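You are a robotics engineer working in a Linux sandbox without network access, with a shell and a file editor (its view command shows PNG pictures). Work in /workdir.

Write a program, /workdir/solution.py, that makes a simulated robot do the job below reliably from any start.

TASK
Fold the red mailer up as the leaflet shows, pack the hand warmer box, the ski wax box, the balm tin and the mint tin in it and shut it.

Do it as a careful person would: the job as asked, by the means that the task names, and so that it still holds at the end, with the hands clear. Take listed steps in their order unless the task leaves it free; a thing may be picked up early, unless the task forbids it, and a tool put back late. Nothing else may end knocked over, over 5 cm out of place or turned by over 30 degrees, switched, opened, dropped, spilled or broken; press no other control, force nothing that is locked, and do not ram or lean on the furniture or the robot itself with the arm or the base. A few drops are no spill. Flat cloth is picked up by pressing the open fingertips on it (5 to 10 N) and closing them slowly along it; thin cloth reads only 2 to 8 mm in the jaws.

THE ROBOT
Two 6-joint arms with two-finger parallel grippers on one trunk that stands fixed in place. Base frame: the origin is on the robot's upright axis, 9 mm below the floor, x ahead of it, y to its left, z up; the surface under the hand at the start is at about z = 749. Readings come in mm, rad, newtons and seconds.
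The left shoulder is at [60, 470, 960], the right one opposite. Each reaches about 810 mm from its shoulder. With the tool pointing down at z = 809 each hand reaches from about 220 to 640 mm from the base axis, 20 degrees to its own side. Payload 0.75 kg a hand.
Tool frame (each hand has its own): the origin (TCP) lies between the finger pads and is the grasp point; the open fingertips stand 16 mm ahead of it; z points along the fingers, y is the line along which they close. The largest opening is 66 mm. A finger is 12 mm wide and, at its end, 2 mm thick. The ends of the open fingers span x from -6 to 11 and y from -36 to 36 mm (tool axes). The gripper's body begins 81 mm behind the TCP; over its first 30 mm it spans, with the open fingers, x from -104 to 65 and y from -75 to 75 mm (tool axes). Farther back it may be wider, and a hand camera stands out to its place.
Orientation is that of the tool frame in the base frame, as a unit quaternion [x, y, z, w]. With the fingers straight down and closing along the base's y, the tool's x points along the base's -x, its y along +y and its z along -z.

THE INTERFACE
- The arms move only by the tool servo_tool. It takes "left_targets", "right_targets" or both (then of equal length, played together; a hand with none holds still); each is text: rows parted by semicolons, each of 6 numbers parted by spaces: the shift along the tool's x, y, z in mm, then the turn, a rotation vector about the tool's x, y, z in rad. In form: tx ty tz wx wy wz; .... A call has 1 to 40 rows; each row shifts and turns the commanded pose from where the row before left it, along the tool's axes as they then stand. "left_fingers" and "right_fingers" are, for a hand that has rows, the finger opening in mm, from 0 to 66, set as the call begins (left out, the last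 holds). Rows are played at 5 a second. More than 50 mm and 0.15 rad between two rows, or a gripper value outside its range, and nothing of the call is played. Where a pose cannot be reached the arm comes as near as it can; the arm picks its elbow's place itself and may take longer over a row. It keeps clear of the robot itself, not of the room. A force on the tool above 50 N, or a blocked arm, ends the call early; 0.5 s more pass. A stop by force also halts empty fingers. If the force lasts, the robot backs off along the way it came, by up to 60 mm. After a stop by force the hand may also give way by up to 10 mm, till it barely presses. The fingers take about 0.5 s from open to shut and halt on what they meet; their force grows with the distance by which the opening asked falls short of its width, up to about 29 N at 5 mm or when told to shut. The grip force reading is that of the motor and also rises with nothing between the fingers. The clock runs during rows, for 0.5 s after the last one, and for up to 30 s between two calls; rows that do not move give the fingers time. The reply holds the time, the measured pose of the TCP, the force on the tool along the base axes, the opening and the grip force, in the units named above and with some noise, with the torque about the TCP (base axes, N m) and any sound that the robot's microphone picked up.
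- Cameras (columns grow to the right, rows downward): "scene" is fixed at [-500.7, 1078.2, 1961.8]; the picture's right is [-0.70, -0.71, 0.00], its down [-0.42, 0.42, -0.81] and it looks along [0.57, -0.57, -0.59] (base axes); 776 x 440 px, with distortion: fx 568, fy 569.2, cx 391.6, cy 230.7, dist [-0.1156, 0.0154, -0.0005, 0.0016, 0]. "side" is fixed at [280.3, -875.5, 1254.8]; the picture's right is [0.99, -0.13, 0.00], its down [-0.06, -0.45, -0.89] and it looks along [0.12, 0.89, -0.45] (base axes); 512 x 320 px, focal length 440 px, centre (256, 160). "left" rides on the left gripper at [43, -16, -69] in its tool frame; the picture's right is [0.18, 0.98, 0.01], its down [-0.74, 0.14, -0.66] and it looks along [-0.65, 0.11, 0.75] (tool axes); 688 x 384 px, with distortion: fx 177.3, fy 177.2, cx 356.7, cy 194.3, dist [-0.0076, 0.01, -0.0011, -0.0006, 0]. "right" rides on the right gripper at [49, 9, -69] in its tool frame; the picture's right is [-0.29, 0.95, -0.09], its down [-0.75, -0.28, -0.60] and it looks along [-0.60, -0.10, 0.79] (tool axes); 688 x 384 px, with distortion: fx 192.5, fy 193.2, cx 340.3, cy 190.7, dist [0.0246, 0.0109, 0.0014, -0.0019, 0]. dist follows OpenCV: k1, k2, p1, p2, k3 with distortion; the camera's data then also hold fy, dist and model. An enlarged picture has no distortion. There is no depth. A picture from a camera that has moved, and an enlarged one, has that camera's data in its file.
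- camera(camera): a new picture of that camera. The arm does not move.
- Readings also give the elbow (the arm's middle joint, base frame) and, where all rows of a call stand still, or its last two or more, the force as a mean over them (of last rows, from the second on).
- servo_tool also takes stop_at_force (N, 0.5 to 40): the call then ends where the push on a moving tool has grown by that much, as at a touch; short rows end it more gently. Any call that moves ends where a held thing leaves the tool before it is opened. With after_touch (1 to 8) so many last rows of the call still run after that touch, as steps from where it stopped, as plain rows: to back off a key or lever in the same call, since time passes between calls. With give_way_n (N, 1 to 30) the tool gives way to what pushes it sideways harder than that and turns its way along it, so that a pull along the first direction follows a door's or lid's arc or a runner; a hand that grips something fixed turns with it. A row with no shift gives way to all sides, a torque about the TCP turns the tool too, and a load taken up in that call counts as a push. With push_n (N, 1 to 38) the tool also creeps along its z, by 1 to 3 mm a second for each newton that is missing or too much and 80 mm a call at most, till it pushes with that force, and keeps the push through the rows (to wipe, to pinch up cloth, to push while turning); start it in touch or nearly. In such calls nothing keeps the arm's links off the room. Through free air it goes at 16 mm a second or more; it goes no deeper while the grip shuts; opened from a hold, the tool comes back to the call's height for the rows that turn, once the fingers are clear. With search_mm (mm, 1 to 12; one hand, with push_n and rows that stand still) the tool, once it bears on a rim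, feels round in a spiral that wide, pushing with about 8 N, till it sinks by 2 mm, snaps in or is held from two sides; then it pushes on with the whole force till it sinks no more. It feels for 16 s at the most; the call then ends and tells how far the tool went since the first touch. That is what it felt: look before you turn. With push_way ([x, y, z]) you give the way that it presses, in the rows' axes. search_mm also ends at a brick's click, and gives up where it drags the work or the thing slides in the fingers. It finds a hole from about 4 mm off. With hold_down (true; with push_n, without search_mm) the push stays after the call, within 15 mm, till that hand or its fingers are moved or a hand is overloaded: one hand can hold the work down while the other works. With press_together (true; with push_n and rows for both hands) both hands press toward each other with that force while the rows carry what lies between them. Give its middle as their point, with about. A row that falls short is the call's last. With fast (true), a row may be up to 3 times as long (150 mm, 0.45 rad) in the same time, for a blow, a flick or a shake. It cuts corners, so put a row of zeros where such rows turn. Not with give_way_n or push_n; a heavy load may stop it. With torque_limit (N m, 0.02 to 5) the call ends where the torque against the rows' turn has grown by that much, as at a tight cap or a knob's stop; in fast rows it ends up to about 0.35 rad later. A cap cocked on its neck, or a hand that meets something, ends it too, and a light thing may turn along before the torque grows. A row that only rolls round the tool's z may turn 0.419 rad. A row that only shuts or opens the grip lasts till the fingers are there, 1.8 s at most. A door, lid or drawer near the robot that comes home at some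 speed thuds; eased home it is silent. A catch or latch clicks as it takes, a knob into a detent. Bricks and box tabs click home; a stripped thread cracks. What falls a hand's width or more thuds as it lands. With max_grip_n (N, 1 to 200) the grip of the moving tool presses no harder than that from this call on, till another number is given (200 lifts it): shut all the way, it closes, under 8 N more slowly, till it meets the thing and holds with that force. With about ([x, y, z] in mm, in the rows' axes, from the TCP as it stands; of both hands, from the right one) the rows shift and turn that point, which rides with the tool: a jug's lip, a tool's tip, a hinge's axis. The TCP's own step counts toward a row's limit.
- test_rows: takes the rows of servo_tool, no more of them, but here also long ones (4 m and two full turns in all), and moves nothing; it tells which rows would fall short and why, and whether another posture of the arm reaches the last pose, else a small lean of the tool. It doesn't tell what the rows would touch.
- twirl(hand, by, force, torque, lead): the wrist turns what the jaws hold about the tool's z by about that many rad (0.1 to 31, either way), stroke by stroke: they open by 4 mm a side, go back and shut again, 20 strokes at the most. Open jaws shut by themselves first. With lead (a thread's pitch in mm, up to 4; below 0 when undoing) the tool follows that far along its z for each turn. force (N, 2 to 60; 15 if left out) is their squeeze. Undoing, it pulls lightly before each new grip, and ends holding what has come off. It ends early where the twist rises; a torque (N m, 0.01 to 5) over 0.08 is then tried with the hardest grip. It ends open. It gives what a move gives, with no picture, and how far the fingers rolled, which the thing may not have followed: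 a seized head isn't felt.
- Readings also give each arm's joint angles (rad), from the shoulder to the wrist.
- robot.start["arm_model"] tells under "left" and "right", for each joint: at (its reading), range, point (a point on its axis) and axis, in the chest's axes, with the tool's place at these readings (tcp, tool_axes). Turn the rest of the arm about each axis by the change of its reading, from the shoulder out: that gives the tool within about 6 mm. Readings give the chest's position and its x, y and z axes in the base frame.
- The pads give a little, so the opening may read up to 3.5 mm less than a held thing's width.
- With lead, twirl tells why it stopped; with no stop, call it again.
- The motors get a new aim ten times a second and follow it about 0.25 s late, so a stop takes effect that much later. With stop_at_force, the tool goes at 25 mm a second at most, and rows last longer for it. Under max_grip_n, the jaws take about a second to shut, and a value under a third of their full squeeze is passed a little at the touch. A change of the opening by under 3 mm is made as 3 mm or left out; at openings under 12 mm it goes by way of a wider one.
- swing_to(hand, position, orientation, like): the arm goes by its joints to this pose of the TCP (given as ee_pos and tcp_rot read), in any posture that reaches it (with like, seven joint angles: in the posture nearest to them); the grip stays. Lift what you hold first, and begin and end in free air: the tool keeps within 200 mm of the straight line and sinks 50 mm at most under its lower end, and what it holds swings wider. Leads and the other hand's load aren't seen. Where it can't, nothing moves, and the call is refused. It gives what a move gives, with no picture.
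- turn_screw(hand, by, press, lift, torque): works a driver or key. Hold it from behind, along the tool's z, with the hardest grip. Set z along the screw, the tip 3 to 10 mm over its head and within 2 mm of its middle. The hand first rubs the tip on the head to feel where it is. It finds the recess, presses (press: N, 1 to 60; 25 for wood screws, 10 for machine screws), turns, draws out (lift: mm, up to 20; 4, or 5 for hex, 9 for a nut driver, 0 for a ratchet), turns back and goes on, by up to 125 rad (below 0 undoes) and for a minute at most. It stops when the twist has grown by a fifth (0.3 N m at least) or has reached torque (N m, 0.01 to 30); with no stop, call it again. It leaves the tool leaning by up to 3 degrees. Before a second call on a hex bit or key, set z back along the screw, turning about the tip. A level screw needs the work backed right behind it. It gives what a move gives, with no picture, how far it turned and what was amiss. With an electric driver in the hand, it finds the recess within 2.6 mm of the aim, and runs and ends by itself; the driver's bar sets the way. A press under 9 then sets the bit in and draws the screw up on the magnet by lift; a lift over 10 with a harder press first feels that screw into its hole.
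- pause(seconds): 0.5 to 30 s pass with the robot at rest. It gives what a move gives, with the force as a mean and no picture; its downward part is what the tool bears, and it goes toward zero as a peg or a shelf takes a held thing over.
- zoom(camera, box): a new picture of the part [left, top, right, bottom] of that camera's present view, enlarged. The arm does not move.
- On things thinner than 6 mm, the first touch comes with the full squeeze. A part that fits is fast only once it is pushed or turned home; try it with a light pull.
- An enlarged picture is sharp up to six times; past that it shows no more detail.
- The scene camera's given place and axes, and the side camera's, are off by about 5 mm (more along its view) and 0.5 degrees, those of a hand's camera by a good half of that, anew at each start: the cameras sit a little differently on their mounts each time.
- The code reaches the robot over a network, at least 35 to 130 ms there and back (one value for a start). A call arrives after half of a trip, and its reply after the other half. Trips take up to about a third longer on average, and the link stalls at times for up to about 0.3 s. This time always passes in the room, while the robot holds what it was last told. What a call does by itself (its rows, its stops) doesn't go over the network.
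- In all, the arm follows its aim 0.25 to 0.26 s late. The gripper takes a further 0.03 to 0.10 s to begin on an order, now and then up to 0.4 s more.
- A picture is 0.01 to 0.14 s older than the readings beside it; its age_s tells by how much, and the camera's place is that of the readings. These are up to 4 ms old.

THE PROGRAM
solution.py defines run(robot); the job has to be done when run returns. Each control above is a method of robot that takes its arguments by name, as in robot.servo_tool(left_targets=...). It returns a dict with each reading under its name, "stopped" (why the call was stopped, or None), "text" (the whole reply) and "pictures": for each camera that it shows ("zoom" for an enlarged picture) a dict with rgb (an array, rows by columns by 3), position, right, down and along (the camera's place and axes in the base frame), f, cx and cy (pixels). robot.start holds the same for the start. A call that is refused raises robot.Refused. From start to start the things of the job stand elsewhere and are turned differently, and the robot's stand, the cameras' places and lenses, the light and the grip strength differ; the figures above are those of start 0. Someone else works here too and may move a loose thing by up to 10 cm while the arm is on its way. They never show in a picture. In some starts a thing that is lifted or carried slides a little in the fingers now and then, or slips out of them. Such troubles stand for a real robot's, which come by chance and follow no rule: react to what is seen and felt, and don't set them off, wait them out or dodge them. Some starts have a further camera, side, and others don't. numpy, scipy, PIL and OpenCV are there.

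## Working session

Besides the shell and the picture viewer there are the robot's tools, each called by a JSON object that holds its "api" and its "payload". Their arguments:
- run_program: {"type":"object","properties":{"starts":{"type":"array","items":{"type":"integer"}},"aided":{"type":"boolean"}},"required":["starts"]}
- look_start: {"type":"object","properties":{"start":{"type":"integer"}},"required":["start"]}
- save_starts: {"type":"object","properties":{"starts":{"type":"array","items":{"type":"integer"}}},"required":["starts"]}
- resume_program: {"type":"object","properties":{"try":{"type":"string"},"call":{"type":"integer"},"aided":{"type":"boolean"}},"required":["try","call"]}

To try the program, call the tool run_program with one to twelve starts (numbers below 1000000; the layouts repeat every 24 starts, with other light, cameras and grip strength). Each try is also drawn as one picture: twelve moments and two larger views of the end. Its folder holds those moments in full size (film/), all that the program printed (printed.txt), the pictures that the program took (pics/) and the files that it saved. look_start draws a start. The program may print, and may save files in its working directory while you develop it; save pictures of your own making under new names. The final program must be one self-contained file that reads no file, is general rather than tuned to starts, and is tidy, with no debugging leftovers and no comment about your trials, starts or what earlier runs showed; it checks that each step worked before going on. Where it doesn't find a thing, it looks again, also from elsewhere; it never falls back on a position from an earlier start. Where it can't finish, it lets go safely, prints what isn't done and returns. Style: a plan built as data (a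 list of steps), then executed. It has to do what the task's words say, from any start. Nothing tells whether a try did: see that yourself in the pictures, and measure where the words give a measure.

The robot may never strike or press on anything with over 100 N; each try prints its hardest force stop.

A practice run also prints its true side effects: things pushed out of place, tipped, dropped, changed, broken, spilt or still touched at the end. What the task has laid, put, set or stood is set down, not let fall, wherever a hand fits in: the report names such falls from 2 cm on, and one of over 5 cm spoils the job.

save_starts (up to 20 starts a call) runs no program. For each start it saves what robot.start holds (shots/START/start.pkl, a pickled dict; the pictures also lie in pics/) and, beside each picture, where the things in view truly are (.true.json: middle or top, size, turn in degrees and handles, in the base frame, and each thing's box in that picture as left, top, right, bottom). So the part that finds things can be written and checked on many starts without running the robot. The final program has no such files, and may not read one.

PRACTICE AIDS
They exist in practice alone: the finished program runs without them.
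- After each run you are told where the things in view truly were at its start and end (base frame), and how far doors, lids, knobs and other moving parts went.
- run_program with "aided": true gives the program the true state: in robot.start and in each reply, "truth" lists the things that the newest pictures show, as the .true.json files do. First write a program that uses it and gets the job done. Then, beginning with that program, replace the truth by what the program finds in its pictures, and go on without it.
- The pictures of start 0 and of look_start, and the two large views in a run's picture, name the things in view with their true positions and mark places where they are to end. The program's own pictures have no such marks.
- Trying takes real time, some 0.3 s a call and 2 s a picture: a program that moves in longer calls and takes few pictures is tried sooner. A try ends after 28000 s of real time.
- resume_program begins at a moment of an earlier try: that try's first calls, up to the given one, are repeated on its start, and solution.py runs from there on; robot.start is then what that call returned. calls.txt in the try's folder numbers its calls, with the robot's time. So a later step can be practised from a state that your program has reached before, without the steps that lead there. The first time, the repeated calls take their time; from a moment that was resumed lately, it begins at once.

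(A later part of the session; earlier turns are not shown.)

```bash
cd /workdir && cat src/10_kin.py src/20_model.py src/25_grips.py
```

```text
import math
import re

import cv2
import numpy as np
from scipy.spatial import ConvexHull
from scipy.spatial.distance import cdist
from scipy.spatial.transform import Rotation

HANDS = ("left", "right")
SIDE = {"left": 1.0, "right": -1.0}
OTHER = {"left": "right", "right": "left"}
EX, EY, EZ = np.eye(3)


# ---------------------------------------------------------------- poses

def vec(*a):
    return np.array(a, float)


def unit(v):
    v = np.asarray(v, float)
    return v / np.linalg.norm(v)


def rot(w):
    """Rotation matrix of a rotation vector."""
    return cv2.Rodrigues(np.asarray(w, float))[0]


def rotvec(R):
    return Rotation.from_matrix(R).as_rotvec()


def turn(axis, degrees):
    return rot(unit(axis) * math.radians(degrees))


def pose(R=None, p=(0, 0, 0)):
    T = np.eye(4)
    if R is not None:
        T[:3, :3] = R
    T[:3, 3] = p
    return T


def inv(T):
    return pose(T[:3, :3].T, -T[:3, :3].T @ T[:3, 3])


def apply(T, p):
    return np.asarray(p, float) @ T[:3, :3].T + T[:3, 3]


def blend(A, B, s):
    return pose(A[:3, :3] @ rot(s * rotvec(A[:3, :3].T @ B[:3, :3])), A[:3, 3] + s * (B[:3, 3] - A[:3, 3]))


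def wrap(a):
    return (a + math.pi) % (2 * math.pi) - math.pi


# ---------------------------------------------------------------- arm kinematics
# Joint angles here are those of the right arm; the left arm reads three of them with the other sign.

UPPER_ARM, FOREARM, WRIST_TO_TCP = (59.55, 300.0), 300.0, 199.8
JOINT_LOW = vec(-3.05, -1.81, 0.035, -3.05, -1.83, -3.05)
JOINT_HIGH = vec(3.05, 1.22, 3.10, 3.05, 2.19, 3.05)


def shoulder(hand):
    return vec(60, 470 * SIDE[hand], 960)


def read_joints(hand, reply):
    q = np.array(reply[hand + "_joint angles"], float)[[0, 1, 3, 4, 5, 6]]
    s = -SIDE[hand]
    return q * vec(s, 1, 1, s, 1, s)


def links(hand, q):
    """The frames of the six joints and, last, of the tool."""
    offsets = ((0, 0, 0), (0, 0, 0), (UPPER_ARM[0], 0, UPPER_ARM[1]), (0, 0, 200), (0, 0, FOREARM - 200), (0, 0, 0))
    T, out = pose(p=shoulder(hand)), []
    for axis, angle, offset in zip((EZ, EY, EY, EZ, EY, EZ), q, offsets):
        T = T @ pose(rot(axis * angle), offset)
        out.append(T)
    return out + [T @ pose(p=(0, 0, WRIST_TO_TCP))]


def forward(hand, q):
    return links(hand, q)[-1]


def joints_for(hand, T, near=None):
    """Joint angles for a tool pose (elbow up; wrist bent down, or as near) and the reach to spare in mm."""
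    w = T[:3, 3] - WRIST_TO_TCP * T[:3, 2] - shoulder(hand)
    a, b, d = math.hypot(*UPPER_ARM), FOREARM, np.linalg.norm(w)
    spare, d = a + b - d, min(max(d, 30.0), a + b - 1e-3)
    slope = math.atan2(math.hypot(w[0], w[1]), w[2])
    upper = slope - math.acos((a * a + d * d - b * b) / (2 * a * d))
    fore = slope + math.acos((b * b + d * d - a * a) / (2 * b * d))
    q0, q1 = math.atan2(w[1], w[0]), upper - math.atan2(*UPPER_ARM)
    M = (rot(EZ * q0) @ rot(EY * fore)).T @ T[:3, :3]
    q = vec(q0, q1, fore - q1, math.atan2(M[1, 2], M[0, 2]), math.acos(np.clip(M[2, 2], -1, 1)),
            math.atan2(M[2, 1], -M[2, 0]))
    if near is not None:
        flipped = q * vec(1, 1, 1, 1, -1, 1) + vec(0, 0, 0, math.pi, 0, math.pi)
        q = min((near + wrap(a - near) for a in (q, flipped)), key=lambda a: np.abs(a - near).sum())
    return q, spare
# ---------------------------------------------------------------- the mailer and the hands as shapes
# Mailer frame: origin on the table under the middle of the floor panel, x along the floor, y toward the lid.

CARD = 2.8


def mailer_panels():
    """name -> (parent, point on the crease, crease axis, outline on the flat blank)."""
    def both(half):
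        return half + [(-x, y) for x, y in reversed(half)]

    ear = [(90, 54.3), (132.5, 54.3), (136.5, 58.5), (136.5, 91), (112, 105), (90, 106.5)]
    wing = [(82, 111.5), (90, 112.5), (98, 116.5), (106, 122), (116, 132), (125, 145), (130.7, 153), (130.7, 185),
            (82, 201.5)]
    panels = {
        "floor": (None, (0, 0), EX, both([(93.3, -51.5), (93.3, 51.5)])),
        "front": ("floor", (0, -51.5), -EX, both([(90, -108.7), (90, -51.5)])),
        "back": ("floor", (0, 51.5), EX, both([(90, 51.5), (90, 109.4)])),
        "lid": ("back", (0, 109.4), EX, both([(82, 109.4), (82, 208.5)])),
        "tuck": ("lid", (0, 208.5), EX, both([(77.3, 208.5), (77.3, 237), (75.5, 246), (70.5, 253), (63, 258),
                                              (54.5, 259.7)])),
    }
    for tag, s in (("+", 1), ("-", -1)):
        for name, parent, x, outline in (
                ("outer", "floor", 93.3, [(93.3, -52.6), (151.3, -52.6), (151.3, 52.6), (93.3, 52.6)]),
                ("top", "outer" + tag, 151.3, [(151.3, -48.5), (158.1, -48.3), (158.1, 48.3), (151.3, 48.5)]),
                ("inner", "top" + tag, 158.1, [(158.1, -48.3), (213.2, -45.6), (213.2, 45.6), (158.1, 48.3)]),
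                ("front ear", "front", 90, [(x, -y) for x, y in reversed(ear)]),
                ("back ear", "back", 90, ear),
                ("wing", "lid", 82, wing)):
            panels[name + tag] = (parent, (s * x, 0), -s * EY, [(s * u, v) for u, v in outline[::s]])
    return {name: (parent, vec(*at, CARD / 2), axis, np.array(outline, float))
            for name, (parent, at, axis, outline) in panels.items()}


PANELS = mailer_panels()
CREASES = [name for name in PANELS if name != "floor"]


def panel_poses(folds):
    """For crease angles in degrees: what carries each panel from the flat blank to its place."""
    poses = {"floor": np.eye(4)}
    for name in CREASES:
        parent, at, axis, _ = PANELS[name]
        R = rot(axis * math.radians(folds.get(name, 0.0)))
        poses[name] = poses[parent] @ pose(R, at - R @ at)
    return poses


def inside_by(outline, points):
    """How far 2-D points lie inside a convex anticlockwise outline (below 0: outside)."""
    along = np.roll(outline, -1, 0) - outline
    inward = np.c_[-along[:, 1], along[:, 0]] / np.linalg.norm(along, axis=1)[:, None]
    return (points @ inward.T - (outline * inward).sum(1)).min(-1)


TIP = vec(2.5, 0, 15.5)


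def block(xs, ys, zs):
    return np.array([(x, y, z) for x in xs for y in ys for z in zs], float)


def finger_hull(s):
    sections = ((0, -5.6, 5.6, 0, 1.8), (44, -21.5, 16, 4.4, 24.5), (60, -27.5, 22, 6, 27.5), (70, -31, 26, 7, 27.7),
                (91, -22.5, 17.5, 7.3, 27.7))
    return np.array([TIP + (x, s * y, -up) for up, x0, x1, y0, y1 in sections for x in (x0, x1) for y in (y0, y1)])


# The convex pieces of a shut gripper in the tool frame, each with the way that it moves as the jaws open.
HAND = [(ConvexHull(corners), way) for corners, way in (
    (finger_hull(1), 0.5), (finger_hull(-1), -0.5),
    (np.vstack([block((-19, 19), (-75, 75), (-75.5,)), block((-24, 24), (-75, 75), (-102,))]), 0),
    (block((-37, 19), (-22, 22), (-90, -175)), 0), (block((-30, 30), (-30, 30), (-175, -225)), 0),
    (np.vstack([block((19,), (-25, 25), (-84, -102)), block((48, 78), (-34, 34), (-70, -98))]), 0),
    (np.array([(x, y, z) for x, z in ((-116, -122), (-104, -100), (-37, -122), (-37, -138), (-75, -141))
               for y in (-23, 23)], float), 0))]


def hand_hulls(opening):
    return [hull.points + EY * way * opening for hull, way in HAND]


def hand_gap(T, opening, points):
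    """How far each point lies outside a gripper at pose T."""
    points = apply(inv(T), points)
    return np.min([((points - EY * way * opening) @ hull.equations[:, :3].T + hull.equations[:, 3]).max(1)
                   for hull, way in HAND], 0)


def spread(outline, step):
    """Points along the rim of a panel and, more thinly, over its face."""
    rim = [a + (b - a) * s for a, b in zip(outline, np.roll(outline, -1, 0))
           for s in np.arange(0, 1, 1 / math.ceil(np.linalg.norm(b - a) / step))]
    low, high = outline.min(0), outline.max(0)
    face = np.mgrid[low[0]:high[0]:2 * step, low[1]:high[1]:2 * step].reshape(2, -1).T
    points = np.vstack([rim, face[inside_by(outline, face) > 2]])
    return np.c_[points, np.full(len(points), CARD / 2)]


CARD_POINTS = {name: spread(panel[3], 5.0) for name, panel in PANELS.items()}
HAND_EDGES = [np.vstack([np.linspace(a, b, 2 + int(np.linalg.norm(a - b) / 25))
                         for a, b in hull.points[hull.simplices[:, :2]]] + [hull.points]) for hull, _ in HAND]


def hand_points(opening):
    return np.vstack([points + EY * way * opening for points, (_, way) in zip(HAND_EDGES, HAND)])
# ---------------------------------------------------------------- ways to put the fingers on the card

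def tool_at(tip, back, across):
    """The tool pose with its fingertips' middle at tip, its wrist toward back and its y near across."""
    z = -unit(back)
    x = unit(np.cross(across, z))
    R = np.c_[x, np.cross(z, x), z]
    return pose(R, np.asarray(tip, float) - R @ TIP)


def backed(T, by):
    return T @ pose(p=(0, 0, -by))


def raised(T, by):
    return pose(p=(0, 0, by)) @ T


def pinch_pose(folds, panel, at, toward, face):
    """Fingers on both faces of a panel at a point of the flat blank, the wrist toward an angle in its plane."""
    return panel_poses(folds)[panel] @ tool_at((*at, CARD / 2), turn(EZ, toward) @ EX, face * EZ)


def outside_point(folds, panel, at):
    return apply(panel_poses(folds)[panel], (*at, 0))
```

```bash
cd /workdir && cat src/30_arms.py src/35_rig.py
```

```text
# ---------------------------------------------------------------- moving the arms

class Trouble(Exception):
    """A step did not work."""


JOINT_AXES = (2, 1, 1, 2, 1, 2)
STIFFNESS = vec(55, 240, 280, 80, 120, 15) * 1e3     # of the joints, N mm / rad
MASSES = ((1, (10, 0, 200), 0.8), (2, (0, 0, 105), 0.32), (3, (0, 0, 51), 0.41), (4, (0, 0, 46), 0.115),
          (5, (-10, 0, 115), 0.6))


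class Arm:
    """One arm: its readings, its command, and the errors between its readings and its true pose."""

    def __init__(self, hand, reply):
        self.hand = hand
        self.zero = np.zeros(6)      # true joint angles less the read ones
        self.shift = np.zeros(3)     # true place of the shoulder less the nominal one
        self.way = np.zeros(6)       # the way that each joint moved last
        self.read(reply)
        self.rest_here()

    def read(self, reply):
        self.q = read_joints(self.hand, reply)
        self.width = reply[self.hand + "_gripper_width"]
        self.force = np.array(reply[self.hand + "_force"], float)

    def rest_here(self):
        self.aim, self.passed, self.order = self.q.copy(), self.q.copy(), self.q.copy()
        self.command = forward(self.hand, self.q)

    def true_pose(self, q=None):
        return pose(p=self.shift) @ forward(self.hand, (self.q if q is None else q) + self.zero)

    def readings_for(self, T, near):
        q, spare = joints_for(self.hand, pose(p=-self.shift) @ T, near + self.zero)
        return q - self.zero, spare

    def trail(self, q):
        """Reading less command: weight pulls each joint down, and friction leaves it behind."""
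        frames = links(self.hand, q)
        load = np.zeros(6)
        for k, middle, mass in MASSES:
            p = apply(frames[k], middle)
            load[:k + 1] += [T[:3, a] @ np.cross(p - T[:3, 3], -EZ * mass * 9.81e-3)
                             for T, a in zip(frames[:k + 1], JOINT_AXES)]
        sag = vec(0, 0.3, 0, 0, 0, 0) + vec(0, 0.145, 0.12, 0.7, 0.4, 0) * load
        lag = vec(0.13, 0.62 + 0.075 * abs(load[1]), 0.35, 0.17, 0.2, 0.17)
        return np.radians(sag - self.way * lag)

    def give(self, q, push):
        """How far each joint gives when the fingertips push with this force."""
        frames = links(self.hand, q + self.zero)
        tip = apply(frames[-1], TIP)
        return np.array([T[:3, a] @ np.cross(tip - T[:3, 3], push) for T, a in zip(frames, JOINT_AXES)]) / STIFFNESS

    def lead(self, aim):
        """The joint command that brings the readings to aim."""
        moving = np.abs(aim - self.passed) > 0.0012
        self.way[moving] = np.sign(aim - self.passed)[moving]
        self.passed[moving] = aim[moving]
        self.order[moving] = (aim - self.trail(aim))[moving]
        self.aim = aim
        return self.order

    def rows(self, aims, push):
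        rows = []
        for aim in aims:
            step = inv(self.command) @ forward(self.hand, self.lead(aim) + self.give(aim, push))
            row = np.r_[step[:3, 3], rotvec(step[:3, :3])]
            row = np.round(row / max(1, np.linalg.norm(row[:3]) / 49.5, np.linalg.norm(row[3:]) / 0.149), 5)
            self.command = self.command @ pose(rot(row[3:]), row[:3])
            rows.append(" ".join("%.5f" % x for x in row))
        return ";".join(rows)

    def follow(self, poses, q):
        """The readings along poses from posture q on, and the least room (degrees) left to the arm's limits."""
        path, room = [], 90.0
        for T in poses:
            q, spare = self.readings_for(T, q)
            path.append(q)
            room = min(room, (spare - 3) / 1.5, np.degrees(np.minimum(q - JOINT_LOW, JOINT_HIGH - q)).min(),
                       math.degrees(abs(q[4])) * 1.2 - 6)
        return path, room

    def postures(self, poses):
        """For each wrist posture at the first pose: the room left along the poses, and the joint angles."""
        q = self.readings_for(poses[0], self.aim)[0]
        starts = [np.r_[q[:3], wrap(a)] for a in (q[3:], q[3:] * (1, -1, 1) + (math.pi, 0, math.pi))]
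        return [(self.follow(poses, q)[1], q) for q in starts]
def tip_of(T):
    return apply(T, TIP)


def slide(A, B, s):
    """A pose between two tool poses, with the fingertips on the straight line."""
    R = blend(A, B, s)[:3, :3]
    return pose(R, tip_of(A) * (1 - s) + tip_of(B) * s - R @ TIP)


def steps_between(A, B, step, swivel):
    return max(1, math.ceil(max(np.linalg.norm(tip_of(A) - tip_of(B)) / step,
                                np.linalg.norm(rotvec(A[:3, :3].T @ B[:3, :3])) / swivel)))


def filled(poses, step=25.0, swivel=0.2):
    out = [poses[0]]
    for A, B in zip(poses, poses[1:]):
        n = steps_between(A, B, step, swivel)
        out += [slide(A, B, (k + 1) / n) for k in range(n)]
    return out


class Rig:
    """Both arms, and what is known of the things that they have to keep clear of."""

    def __init__(self, robot):
        self.robot = robot
        self.arms = {hand: Arm(hand, robot.start) for hand in HANDS}
        self.table = 750.0           # height of the table top
        self.box = None              # pose of the mailer
        self.folds = dict.fromkeys(CREASES, 0.0)
        self.things = np.zeros((0, 3))
        self.heard = ""
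        self.random = np.random.default_rng(0)

    def take(self, reply):
        for arm in self.arms.values():
            arm.read(reply)
        self.heard += reply["text"]

    def card_points(self, folds=None, without=()):
        poses = panel_poses(folds or self.folds)
        return np.vstack([apply(self.box @ poses[name], CARD_POINTS[name]) for name in PANELS if name not in without])

    def arm_line(self, hand, q):
        frames = links(hand, q + self.arms[hand].zero)
        return np.vstack([np.linspace(frames[2][:3, 3], frames[4][:3, 3], 8),
                          apply(frames[-1], [(0, 0, -165), (0, 0, -130)])])

    def clearance(self, hand, q, opening, points, other=True, tips=True):
        """The least gap between this arm and the table, the robot's platform, the other arm and some points."""
        T, line = self.arms[hand].true_pose(q), self.arm_line(hand, q)
        corners = apply(T, np.vstack(hand_hulls(opening)[0 if tips else 2:]))
        gaps = [corners[:, 2].min() - self.table, np.maximum(corners[:, 0] - 170, corners[:, 2] - 840).min()]
        near = points[np.linalg.norm(points - line[-1], axis=1) < 190]
        if len(near):
            gaps += [hand_gap(T, opening, near).min() - CARD / 2, cdist(line[:8], points[::5]).min() - 40]
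        if other:
            arm = self.arms[OTHER[hand]]
            U, theirs = arm.true_pose(), self.arm_line(arm.hand, arm.q)
            gaps.append(cdist(line, theirs).min() - 75)
            if gaps[-1] < 220:
                gaps += [hand_gap(T, opening, theirs).min() - 38, hand_gap(U, arm.width, line).min() - 38,
                         hand_gap(T, opening, apply(U, hand_points(arm.width))).min()]
        return min(gaps)

    def swing(self, hand, aim):
        arm = self.arms[hand]
        order = arm.lead(aim)
        T, s = forward(hand, order), -SIDE[hand]
        try:
            reply = self.robot.swing_to(hand=hand, position=T[:3, 3].tolist(),
                                        orientation=Rotation.from_matrix(T[:3, :3]).as_quat().tolist(),
                                        like=np.insert(order * vec(s, 1, 1, s, 1, s), 2, 0).tolist())
        except self.robot.Refused as refusal:
            arm.lead(arm.q.copy())
            raise Trouble("the %s arm cannot swing there: %s" % (hand, refusal))
        arm.command = T
        self.take(reply)
        if reply["stopped"]:
            arm.rest_here()
            raise Trouble("the %s arm was stopped: %s" % (hand, reply["stopped"]))

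    def travel(self, hand, goal, opening=None):
        """Swing through free air to these joint angles, by a detour where the direct way is not clear."""
        arm = self.arms[hand]
        start, width = arm.aim, max(arm.width, opening or 0)
        points = self.things if self.box is None else np.vstack([self.card_points()[::2], self.things])
        ends = [self.clearance(hand, q, width, points) for q in (start, goal)]

        def length(a, b):
            return np.linalg.norm((a - b) * vec(450, 450, 350, 200, 200, 100))

        def is_clear(route):
            for a, b in zip(route, route[1:]):
                low = min(forward(hand, q)[2, 3] for q in (a, b)) - 40
                for q in self.random.permutation(np.linspace(a, b, 2 + int(length(a, b) / 18))):
                    need = min([22] + [gap - 3 + 0.15 * length(q, end) for gap, end in zip(ends, (start, goal))])
                    if forward(hand, q)[2, 3] < low or self.clearance(hand, q, width, points) < need:
                        return False
            return True

        def drawn_in(q, by):
            wrist = links(hand, q)[4][:3, 3] + by
            return np.r_[joints_for(hand, pose(p=wrist + WRIST_TO_TCP * EZ))[0][:3], q[3:]]

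        routes = [[start, goal]]
        for k in range(240):
            by = [(self.random.normal(size=3) * 0.45 + (-0.2, 0.5 * SIDE[hand], 0.8)) * (40 + k) for _ in range(2)]
            between = start + (goal - start) * self.random.uniform(size=6)
            vias = [drawn_in(between, by[0])] if k % 2 else [drawn_in(start, by[0]), drawn_in(goal, by[k % 4 // 2])]
            if all(((q > JOINT_LOW + 0.03) & (q < JOINT_HIGH - 0.03)).all() and q[2] > 0.4 for q in vias):
                routes.append([start, *vias, goal])
        routes.sort(key=lambda route: sum(60 + length(a, b) for a, b in zip(route, route[1:])))
        route = next(filter(is_clear, routes), None)
        if route is None:
            raise Trouble("the %s arm has no clear way" % hand)
        for q in route[1:]:
            self.swing(hand, q)
        if opening is not None and abs(opening - arm.width) > 1.5:
            self.grip(hand, opening)

    def play(self, aims, push=(0, 0, 0), loose=False, **options):
        """Servo along joint angles, for one hand or both. loose: it is no fault if the card leaves the fingers."""
        k, n = 0, len(next(iter(aims.values())))
        while k < n:
            rows = {hand + "_targets": self.arms[hand].rows(path[k:k + 39] + path[k:k + 39][-1:], push)
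                    for hand, path in aims.items()}
            reply = self.robot.servo_tool(**rows, **options)
            self.take(reply)
            stop = reply["stopped"] or ("out of reach" if "out of reach" in reply["text"] else "")
            if not stop:
                k += 39
                continue
            others = {hand: [self.arms[hand].aim] * n for hand in HANDS}
            for hand in HANDS:
                self.arms[hand].rest_here()
            row = re.search(r"row (\d+)", stop)
            if not (loose and "left the tool" in stop):
                raise Trouble("a move was cut short: " + stop)
            k = min(k + (max(0, int(row.group(1)) - 2) if row else 38), n - 1)
            for hand, path in {**others, **aims}.items():
                self.swing(hand, path[k])

    def move(self, poses, step=20.0, swivel=0.13, opening=None, **options):
        """Lead the fingertips through poses (hand -> list; lists of one length), step mm at most in each row."""
        ways = {hand: [self.arms[hand].true_pose(self.arms[hand].aim)] + list(way) for hand, way in poses.items()}
        aims = {hand: [self.arms[hand].aim] for hand in ways}
        for k in range(1, len(next(iter(ways.values())))):
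            n = max(steps_between(way[k - 1], way[k], step, swivel) for way in ways.values())
            for hand, way in ways.items():
                path, room = self.arms[hand].follow([slide(way[k - 1], way[k], (i + 1) / n) for i in range(n)],
                                                    aims[hand][-1])
                if room < 0:
                    raise Trouble("the %s arm cannot follow the move" % hand)
                aims[hand] += path
        if opening is not None:
            options.update({hand + "_fingers": float(np.clip(opening, 0, 66)) for hand in ways})
        self.play({hand: path[1:] for hand, path in aims.items()}, **options)

    def grip(self, hand, opening, force=200, push=(0, 0, 0)):
        self.play({hand: [self.arms[hand].aim]}, push, max_grip_n=force, **{hand + "_fingers": opening})

    def choose(self, choices, opening=24, scenes=None):
        """Of (hand, poses, anything), the one that suits its arm best: that choice and the joint angles to begin in.
        scenes holds, for each pose, the points of the mailer that the hand has to keep off."""
        best = (0, None, None)
        for choice in choices:
            hand, arm = choice[0], self.arms[choice[0]]
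            for room, q in arm.postures(filled(choice[1])):
                merit = min(room / 18, 1) * (1 - 0.012 * np.abs(q - arm.aim).sum())
                for k, at in enumerate(arm.follow(choice[1], q)[0]):
                    if merit > best[0]:
                        points = self.things if scenes is None else np.vstack([scenes[k], self.things])
                        merit = min(merit, (self.clearance(hand, at, opening, points, tips=False) + 6) / 16)
                if merit > best[0]:
                    best = (merit, choice, q)
        if best[1] is None:
            raise Trouble("no posture of the arm has room for this")
        self.merit = best[0]
        return best[1:]
```

```bash
cd /workdir && cat exp/dev.py exp/ops.py
```

```text
import pickle,traceback
from PIL import Image
np.set_printoptions(precision=1,suppress=True,linewidth=200)
NAMES={'front wall':'front','back wall':'back','lid':'lid','tuck flap':'tuck'}
for a,b in (('left','-'),('right','+')):
    for c,d in (('outer wall','outer'),('wall top','top'),('inner wall','inner'),('front ear','front ear'),('back ear','back ear'),('lid wing','wing')): NAMES[a+' '+c]=d+b
CAL={'left':([-0.87,0.12,-0.31,1.06,-0.9,-.39],[-.27,1.4,-.18,.24]),'right':([.28,.08,-.18,-.37,-.37,-.84],[-.26,-.77,-.83,-.63])}
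CAMS={'scene': {'position': [157.3, 726.9, 1506.8], 'right': [-0.9119, -0.4105, 0.0], 'down': [-0.2776, 0.6168, -0.7365], 'along': [0.3023, -0.6716, -0.6764], 'f': 508.4, 'cx': 386.0, 'cy': 214.2}, 'side': {'position': [-41.3, 1223.5, 1169.7], 'right': [-0.9194, -0.3933, 0.0], 'down': [-0.0932, 0.2179, -0.9715], 'along': [0.3821, -0.8932, -0.237], 'f': 439.6, 'cx': 256.0, 'cy': 160.0}}
def short(k): return k.replace('front ear','fe').replace('back ear','be').replace('outer','o').replace('inner','i').replace('top','t').replace('wing','w').replace('front','F').replace('back','B')
class X(Rig):
    def __init__(s,robot,folds={}):
        Rig.__init__(s,robot);s.folds.update(folds);s.table=733.6;s.log=open('log.txt','w',buffering=1);s.take(robot.start);s.n=0
        for h in HANDS:
            dq,b=CAL[h];a=s.arms[h];a.zero=np.radians(dq);a.zero[0]+=np.radians(b[3])
            a.shift=np.array(b[:3])+(turn(EZ,b[3])-np.eye(3))@(shoulder(h)-vec(357,6,733))
    def sync(s):
        for h in HANDS: s.swing(h,s.arms[h].q-vec(0,.004,0,0,0,0))
    def take(s,r):
        Rig.take(s,r);s.t=r.get('time_s',0);s.fresh=set();s.last=r;s.items=getattr(s,'items',{})
        for t in r.get('truth',[]):
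            if t['name']=='red mailer': s.tbox=pose(turn(EZ,t['yaw']),(*t['centre'][:2],733.6));s.m=(t['centre'],t['yaw'],t['tilt'])
            elif 'now' in t: s.folds[NAMES[t['name'][11:]]]=t['now'];s.fresh.add(NAMES[t['name'][11:]])
            else: s.items[t['name']]=t
        for t in r.get('truth',[]):
            n=NAMES.get(t['name'][11:],'');w=n.split()[0] if 'ear' in n else None
            if w and w not in s.fresh and s.m[2]<1:
                c=apply(inv(s.tbox),t['centre']);a=23.3*math.sin(math.radians(t['now']))
                s.folds[w]=math.degrees(math.atan2(c[2]-1.4,abs(c[1])-51.5)-math.atan2(a,28));s.fresh.add(w)
        if s.box is None: s.box=s.tbox
        ex=[l for l in r['text'].split('\n') if not l.startswith(('left_','right_','time_s','chest','left joints','right joints','stops so'))]
        if ex: s.say('TEXT',str(ex)[:300])
    def look(s,*a): s.box=s.tbox
    def say(s,*a): print(*a,file=s.log)
    def show(s,tag,h=None):
        o=''
        if h: a=s.arms[h];p=tip_of(inv(s.box)@a.true_pose());o='%s e%s w%.1f'%(h[0],p-tip_of(inv(s.box)@a.true_pose(a.aim)),a.width)
        s.say(tag,int(s.t),o,'M %.0f %.0f %.0f y%.0f t%.0f'%(*s.m[0],*s.m[1:]),' '.join('%s=%.0f'%(short(k),v) for k,v in s.folds.items() if abs(v)>=2 and k in s.fresh))
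    def snap(s,p=(0,0,50),r=170,cams=()):
        for cam in cams:
            s.n+=1
            if cam in HANDS: Image.fromarray(s.robot.camera(camera=cam)['pictures'][cam]['rgb']).save('s_%02d.png'%s.n);continue
            c=CAMS[cam];d=apply(s.box,p)-c['position'];z=d@c['along'];u=d@c['right']/z*c['f']+c['cx'];v=d@c['down']/z*c['f']+c['cy'];k=r/z*c['f']
            Image.fromarray(s.robot.zoom(camera=cam,box=[max(0,int(u-k)),max(0,int(v-k*.6)),int(u+k),int(v+k*.6)])['pictures']['zoom']['rgb']).save('s_%02d.png'%s.n)
    def home(s,h):
        T=tool_at((330,SIDE[h]*330,s.table+200),(0,SIDE[h]*.2,1),(0.3*SIDE[h],1,0))
        s.travel(h,s.arms[h].readings_for(T,vec(0,0,1.5,0,1.5,0))[0])
def run(robot):
    s=X(robot)
    try: main(s)
    except Exception as e: s.say([(f.name,f.lineno) for f in traceback.extract_tb(e.__traceback__)],repr(e),[np.degrees(a.q) for a in s.arms.values()]);print('EXC',e)
def crank(s,hands,hinge,d,Lp,top=42,press=12):
    d=vec(*d,0);hinge=vec(*hinge,0);w=min(66,Lp+10);s.look()
    def T(face,a,h,w):
        t=math.radians(a);back=d*math.sin(t)+EZ*math.cos(t);across=d*math.cos(t)-EZ*math.sin(t)
        return s.box@tool_at(hinge+d*3+EZ*(CARD+h+2*max(0,math.sin(t)))-across*w/2,back,across*face)
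    (h,_,face),q=s.choose([(h,[T(f,-2.2,25,w),T(f,-2.2,0,w),T(f,top,0,w)],f) for h in hands for f in (1,-1)])
    P=(0,0,-press)
    s.travel(h,q,w);s.move({h:[T(face,-2.2,8,w)]});s.move({h:[T(face,-2.2,0,w)]},step=3)
    s.move({h:[T(face,-2.2,0,w)]},push=P)
    s.move({h:[T(face,-2.2,0,w)]*3},push=P,opening=0,max_grip_n=9);s.show('shut',h)
    w=s.arms[h].width
    s.move({h:[T(face,a,0,w) for a in np.linspace(5,top,7)]},push=P);s.show('top',h)
    s.move({h:[T(face,top,0,w)]*3},opening=66)
    s.move({h:[T(face,top,10,w),T(face,20,45,w)]});s.show('up',h)
def stages(folds,keys,step=8):
    out=[{**folds,**keys[0]}]
    for k in keys[1:]:
        a=out[-1];n=max(1,math.ceil(max(abs(v-a[c]) for c,v in k.items())/step))
        out+=[{**a,**{c:a[c]+(v-a[c])*(i+1)/n for c,v in k.items()}} for i in range(n)]
    return out
def pinch(s,hands,panel,at,toward,keys,back,low=None,faces=(1,-1),to=None,out=40,w=24,then=None):
    "keys: list of fold dicts; back: folds at release; low: (at, angle) for a low approach"
    s.look();F=stages(s.folds,keys);G=stages(F[-1],[{},back]);A=s.box;B=A if to is None else to
    def way(face):
        T=pinch_pose(s.folds,panel,at,toward,face)
        if low: U=pinch_pose(F[0],panel,at,toward,face);T=pose(p=tip_of(pinch_pose(s.folds,panel,low,toward,face))-tip_of(U))@U
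        P=[A@backed(T,out),A@T]+[blend(A,B,i/(len(F)-1))@pinch_pose(f,panel,at,toward,face) for i,f in enumerate(F)]+[B@pinch_pose(f,panel,at,toward,face) for f in G]
        return P+[backed(P[-1],out)]
    (h,P,face),q=s.choose([(h,way(f),f) for h in hands for f in faces],6,None if to is not None else [s.card_points(f,[panel]) for f in [s.folds]*2+F+G+G[-1:]]);s.say(panel,h,face,np.degrees(q),round(s.merit,2))
    s.face=face;s.travel(h,q,w);s.move({h:P[1:2]},step=8);s.show('at',h)
    s.move({h:P[2:3]*3},opening=0,max_grip_n=200);s.show('shut',h)
    s.move({h:P[3:2+len(F)]});s.show('fold',h);s.snap()
    if then: then()
    s.move({h:P[2+len(F):-1]});s.grip(h,w);s.move({h:P[-1:]},step=12);s.show('free',h)
def place(x,y,yaw): return pose(turn(EZ,yaw),(x,y,733.6))
def hold(s,h,at,back,across,press=8,w=60,to=None):
    s.look();B=s.box if to is None else to
    def T(f,z,M=s.box): return M@tool_at((*at,CARD+z+5.6*math.hypot(*unit(back)[:2])),back,vec(*across)*f)
    (h,_,f),q=s.choose([(h,[T(f,30),T(f,0),T(f,0,B)],f) for f in (1,-1)])
    s.travel(h,q,w);s.move({h:[T(f,8)]});s.move({h:[T(f,0)]},step=3)
    if to is not None: s.move({h:[T(f,0)]},push=(0,0,-5));s.move({h:[T(f,0,B)]},step=8,push=(0,0,-5))
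    s.move({h:[T(f,0,B)]},push=(0,0,-press));s.show('hold',h)
def lift(s,h,by=40):
    a=s.arms[h];s.move({h:[raised(a.true_pose(a.aim),by)]},step=12);s.show('lift',h)
def strip(s,h,tag,cams=('side',)):
    s.look();sg=1 if tag=='+' else -1;O,Tp,I='outer'+tag,'top'+tag,'inner'+tag
    def P(p,a,skew=0):
        a=math.radians(a);return s.box@tool_at((sg*p[0],0,p[1]),(sg*math.cos(a),-skew,math.sin(a)),(-math.sin(a),0,sg*math.cos(a)))
    def on(o,r=57): return (93.3+r*math.cos(math.radians(o)),1.4+r*math.sin(math.radians(o)))
    A=[P((226,30),42),P((222,12),42),P((198,12),42),P((175,40),42),P(on(35),42)]
    B=[P(on(o),a,k) for o,a,k in ((50,52,0),(68,68,0),(85,85,.25))]
    C=[P(on(o,r),a,.25) for o,a,r in ((70,92,58),(50,100,59),(30,108,60),(10,112,60))]
    D=[P(on(o,60),a,.25) for o,a in ((30,105),(45,98))]
    _,q=s.choose([(h,A+B+C+D)]);s.say(np.degrees(q))
    s.travel(h,q,22);s.move({h:A[1:]},step=8);s.move({h:A[-1:]});s.show('in',h);s.snap(cams=cams)
    s.grip(h,0);s.show('shut',h);s.move({h:B});s.show('outer',h);s.move({h:C});s.show('top',h);s.snap(cams=cams)
    s.move({h:D});s.grip(h,24);s.move({h:[backed(D[-1],75)]});s.show('free',h)
def ears(s,h,tag,lean=45,u=35,v=20):
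    sg=1 if tag=='+' else -1;s.look();l=math.radians(lean)
    def P(p,f): return s.box@tool_at(p,(sg*math.sin(l),0,math.cos(l)),f*EY)
    def way(wall,f):
        sy=1 if wall=='back' else -1;E=wall+' ear'+tag
        def at(e,u): return apply(panel_poses({wall:s.folds[wall],E:e})[E],(sg*(90+u),sy*(51.5+v),-2))
        return [P(p,f) for p in [at(-22,70),at(-35,u+5)]+[at(e,u) for e in range(0,151,15)]],[P(p,f) for p in [at(110,u),at(80,u+3),(sg*155,0,25)]]
    (_,_,f),q=s.choose([(h,sum(way('back',f)+way('front',f),[]),f) for f in (1,-1) ]);s.say(s.merit)
    s.travel(h,q,0)
    for wall in ('back','front'):
        A,B=way(wall,f);s.move({h:A},step=10);s.show('in',h);s.move({h:B},step=10);s.show('out',h)
def flatten(s,h,wall,x,r=46,Fs=(0,4,8,14,20)):
    sy=1 if wall=='back' else -1;s.look();b0=s.folds[wall]
    def P(b,face,r=r):
        lean=math.radians(np.interp(b,(40,100),(50,15)))
        return s.box@tool_at(outside_point({wall:b},wall,(x,sy*(51.5+r)))+panel_poses({wall:b})[wall][:3,2]*-5.6*abs(math.sin(math.radians(b)+lean)),(0,sy*math.sin(lean),math.cos(lean)),face*EX)
    def way(f):
        A=P(b0,f,57);return [pose(p=s.box[:3,:3]@vec(0,sy*35,0))@A,A]+[P(b,f,np.interp(b,(b0,105),(57,r))) for b in np.arange(b0+8,136,8)]
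    (_,W,f),q=s.choose([(h,way(f),f) for f in (-sy,)]);s.say(W[0][:3,0],np.degrees(q))
    s.travel(h,q,30);s.move({h:W[1:]},step=8);s.show('on',h)
    for b,F in [(143,0)]+[(151,F) for F in Fs]+[(160,20)]:
        s.move({h:[P(b,f)]},step=3,push=(0,0,-F));s.show('p%d %d'%(b,F),h)
    s.snap(cams=('side',))
    s.move({h:[P(b,f) for b in (140,130,120,110,100,90)]},step=8);s.show('up',h)
    s.move({h:[pose(p=s.box[:3,:3]@vec(0,sy*45,15))@P(90,f)]},step=5);s.show('off',h)
def grab(s,h,panel,at,toward,keys,faces=(1,-1),out=40,w=24):
    s.look();F=stages(s.folds,[{}]+keys);A=s.box
    def way(face):
        P=[A@pinch_pose(f,panel,at,toward,face) for f in F];return [backed(P[0],out)]+P
    (h,P,face),q=s.choose([(h,way(f),f) for f in faces],6,[s.card_points(f,[panel]) for f in F[:1]+F]);s.say(panel,h,face,np.degrees(q),round(s.merit,2))
    s.face=face;s.travel(h,q,w);s.move({h:P[1:2]},step=8);s.show('at',h)
    s.move({h:P[1:2]*3},opening=0,max_grip_n=200);s.show('shut',h)
    s.move({h:P[2:]});s.show('set',h)
def letgo(s,h,w=24,out=40):
    a=s.arms[h];s.grip(h,w);s.move({h:[backed(a.true_pose(a.aim),out)]},step=12);s.show('letgo',h)
def roll2(s,h,tag,mid,r=30,cams=('side',)):
    s.look();sg=1 if tag=='+' else -1;O,Tp,I='outer'+tag,'top'+tag,'inner'+tag
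    def P(o,t,i):
        f={O:o,Tp:t,I:i};B=outside_point(f,I,(sg*(158.1+r),-8));lam=math.radians(min(56,180-o-(t+i)/2))
        c=vec(sg*math.cos(lam),0,-math.sin(lam));n=panel_poses(f)[O][:3,2];w=(outside_point(f,O,(sg*120,0))-B)@n/(c@n);w=55 if w<0 or w>55 or o<80 else w
        return s.box@tool_at(B+c*w/2,(sg*math.sin(lam),-np.interp(o+t+i,(200,260),(0,.42)),math.cos(lam)),-sg*c),w
    F=[P(*a) for a in ((22,49,10),(35,49,10),(48,52,10),(60,55,10),(72,59,11),(82,62,12))]
    G=[P(88,75,15)]+[P(90,90,i) for i in (18,34,48,60,70,79,90)];s.say([int(w) for T,w in F+G])
    _,q=s.choose([(h,[backed(F[0][0],15)]+[T for T,w in F+G])]);s.say(np.degrees(q))
    s.travel(h,q,F[-1][1]);s.move({h:[T for T,w in F]},step=10,loose=True);s.show('up',h);mid()
    for k,(T,w) in enumerate(G[:-1]):
        s.move({h:[T]},opening=w,step=8,loose=True,max_grip_n=15);s.show('r%d'%k,h)
        if k==2: s.snap(cams=cams)
    T=G[-1][0];s.heard=''
    for n in range(3):
        s.move({h:[T]*4},opening=0,max_grip_n=20,loose=True);s.show('sq',h)
        if 'click' not in s.heard: s.move({h:[raised(T,-3)]*2},push=(0,0,-28),step=2,loose=True);s.show('down',h)
        s.move({h:[raised(T,-3)]},loose=True);s.move({h:[raised(T,-3)]*2},opening=20,loose=True)
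        if 'click' in s.heard: break
    s.show('open',h);s.move({h:[backed(T,60)]});s.show('free',h);s.snap(cams=cams)
def wallhold(s,h,tag,to):
    s.look();sg=1 if tag=='+' else -1;T=tool_at((sg*90,-10,42),(0,-.42,1),-sg*EX)
    _,q=s.choose([(h,[s.box@backed(T,40),s.box@T,to@T])]);s.travel(h,q,30);s.move({h:[s.box@T]},step=8);s.grip(h,0,20);s.move({h:[to@T]},step=8)
    s.move({h:[to@T]},push=(0,0,-3));s.show('wallhold',h)
def pack(s,name,x,z):
    s.look();t=s.items[name];W=t['size'][1];s.say(t)
    def G(M,z): return M@tool_at((0,0,z+7),(0,-.38,1),-EX)
    P=G(s.box@pose(p=(x,2,0)),z);assert (inv(s.box)@P)[1,0]>0
    ch=[(h,[raised(A,40),A],A) for h in HANDS for k in (90,270) for A in [G(place(*t['centre'][:2],t['yaw']+k),0)]]
    (h,_,A),q=s.choose(ch,66);s.say(h,s.merit);s.home(OTHER[h])
    s.travel(h,q,66);s.move({h:[A]},step=8);s.grip(h,0,9);s.show('got',h);s.move({h:[raised(A,110)]})
    _,q=s.choose([(h,[raised(P,85),P])]);s.travel(h,q);s.move({h:[raised(P,8)]},step=10);s.move({h:[P]},step=3);s.show('put',h);s.snap(cams=(h,))
    s.grip(h,W+5);s.move({h:[raised(P,85)]});s.show('left',h);s.say(apply(inv(s.tbox),s.items[name]['centre']))
    return z+t['size'][2]
def shut(s,h,tag,cams=('side',)):
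    s.look();g=OTHER[h];sg=1 if tag=='+' else -1;W='wing'+tag;V='wing'+('-' if sg>0 else '+');BOX={'back':90};M=s.box
    def corner(lid,wing=94,a=23,b=18,y=183):
        f={**BOX,'lid':lid,W:wing};A=outside_point(f,W,(sg*(82+a),y));B=outside_point(f,'lid',(sg*(82-b),y));L=panel_poses(f)['lid'][:3,:3];c=unit(A-B)
        out=np.cross(c,L[:,1]);out*=np.sign(out[0]*sg);k=math.radians(np.interp(lid,(0,55),(55,0)))
        return M@tool_at((A+B)/2,out*math.cos(k)+L[:,1]*math.sin(k),-sg*c)
    def poke(lid,wing,off=0): return M@tool_at(apply(panel_poses({**BOX,'lid':lid,V:wing})[V],(-sg*(82+25),176,-3-off)),(-sg*.9,0,.45),-sg*EY)
    def tuck(lid,t,off=0):
        d=turn(EZ,-sg*35)@-EY;return M@tool_at(apply(panel_poses({**BOX,'lid':lid,'tuck':t})['tuck'],(-sg*20,208.5+27,-4-off)),d*.8+EZ*.6,-np.cross(EZ,d))
    def press(lid,off=0): return M@tool_at(apply(panel_poses({**BOX,'lid':lid})['lid'],(-sg*25,196,-3-off)),(-sg*.6,-.1,1),-sg*EY)
    _,q=s.choose([(h,[backed(corner(0),45)]+[corner(l) for l in (0,20,40,67)])]);s.say(s.merit);s.travel(h,q,62)
    _,q=s.choose([(g,[poke(0,50,20),poke(0,94),poke(52,94)])]);s.say(s.merit);s.travel(g,q,0)
    s.move({h:[corner(0)]},step=8);s.show('at',h);s.move({h:[corner(0)]*3},opening=29,loose=True);s.show('shut',h)
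    s.move({g:[poke(0,w) for w in (50,70,94)]},step=8,loose=True);s.show('poke',g);s.snap((0,30,100),cams=cams)
    for ls in ((10,20,30),(38,45,50)):
        s.move({h:[corner(l) for l in ls],g:[poke(l,94) for l in ls]},step=8,loose=True);s.show('lower',h)
    s.snap((0,30,100),cams=cams)
    s.move({g:[poke(50,94,40)]},loose=True)
    _,q=s.choose([(g,[tuck(50,55,20),tuck(50,112),tuck(67,105)])]);s.say(s.merit);s.travel(g,q)
    s.move({g:[tuck(50,t) for t in (55,75,95,113)]},step=6,loose=True);s.show('tuck',g);s.snap((0,30,100),cams=cams)
    s.move({h:[corner(l) for l in (56,62,67)],g:[tuck(56,113),tuck(62,111),tuck(67,106)]},step=5,loose=True);s.show('tucked',g);s.snap((0,30,100),cams=cams)
    s.move({g:[tuck(67,100,25)]},loose=True)
    _,q=s.choose([(g,[press(67,25),press(90)])]);s.say(s.merit);s.travel(g,q);s.move({g:[press(68)]},step=6,loose=True)
    s.move({h:[corner(67)]},opening=36,loose=True);s.move({h:[backed(corner(67),50)]},loose=True);s.show('off',h)
    s.move({g:[press(l) for l in (75,82,90)]},step=4);s.show('down',g);s.move({g:[press(90)]},push=(0,0,-10));s.show('press',g)
    s.move({g:[press(90,50)]});s.show('end',g);s.snap(cams=cams)
```

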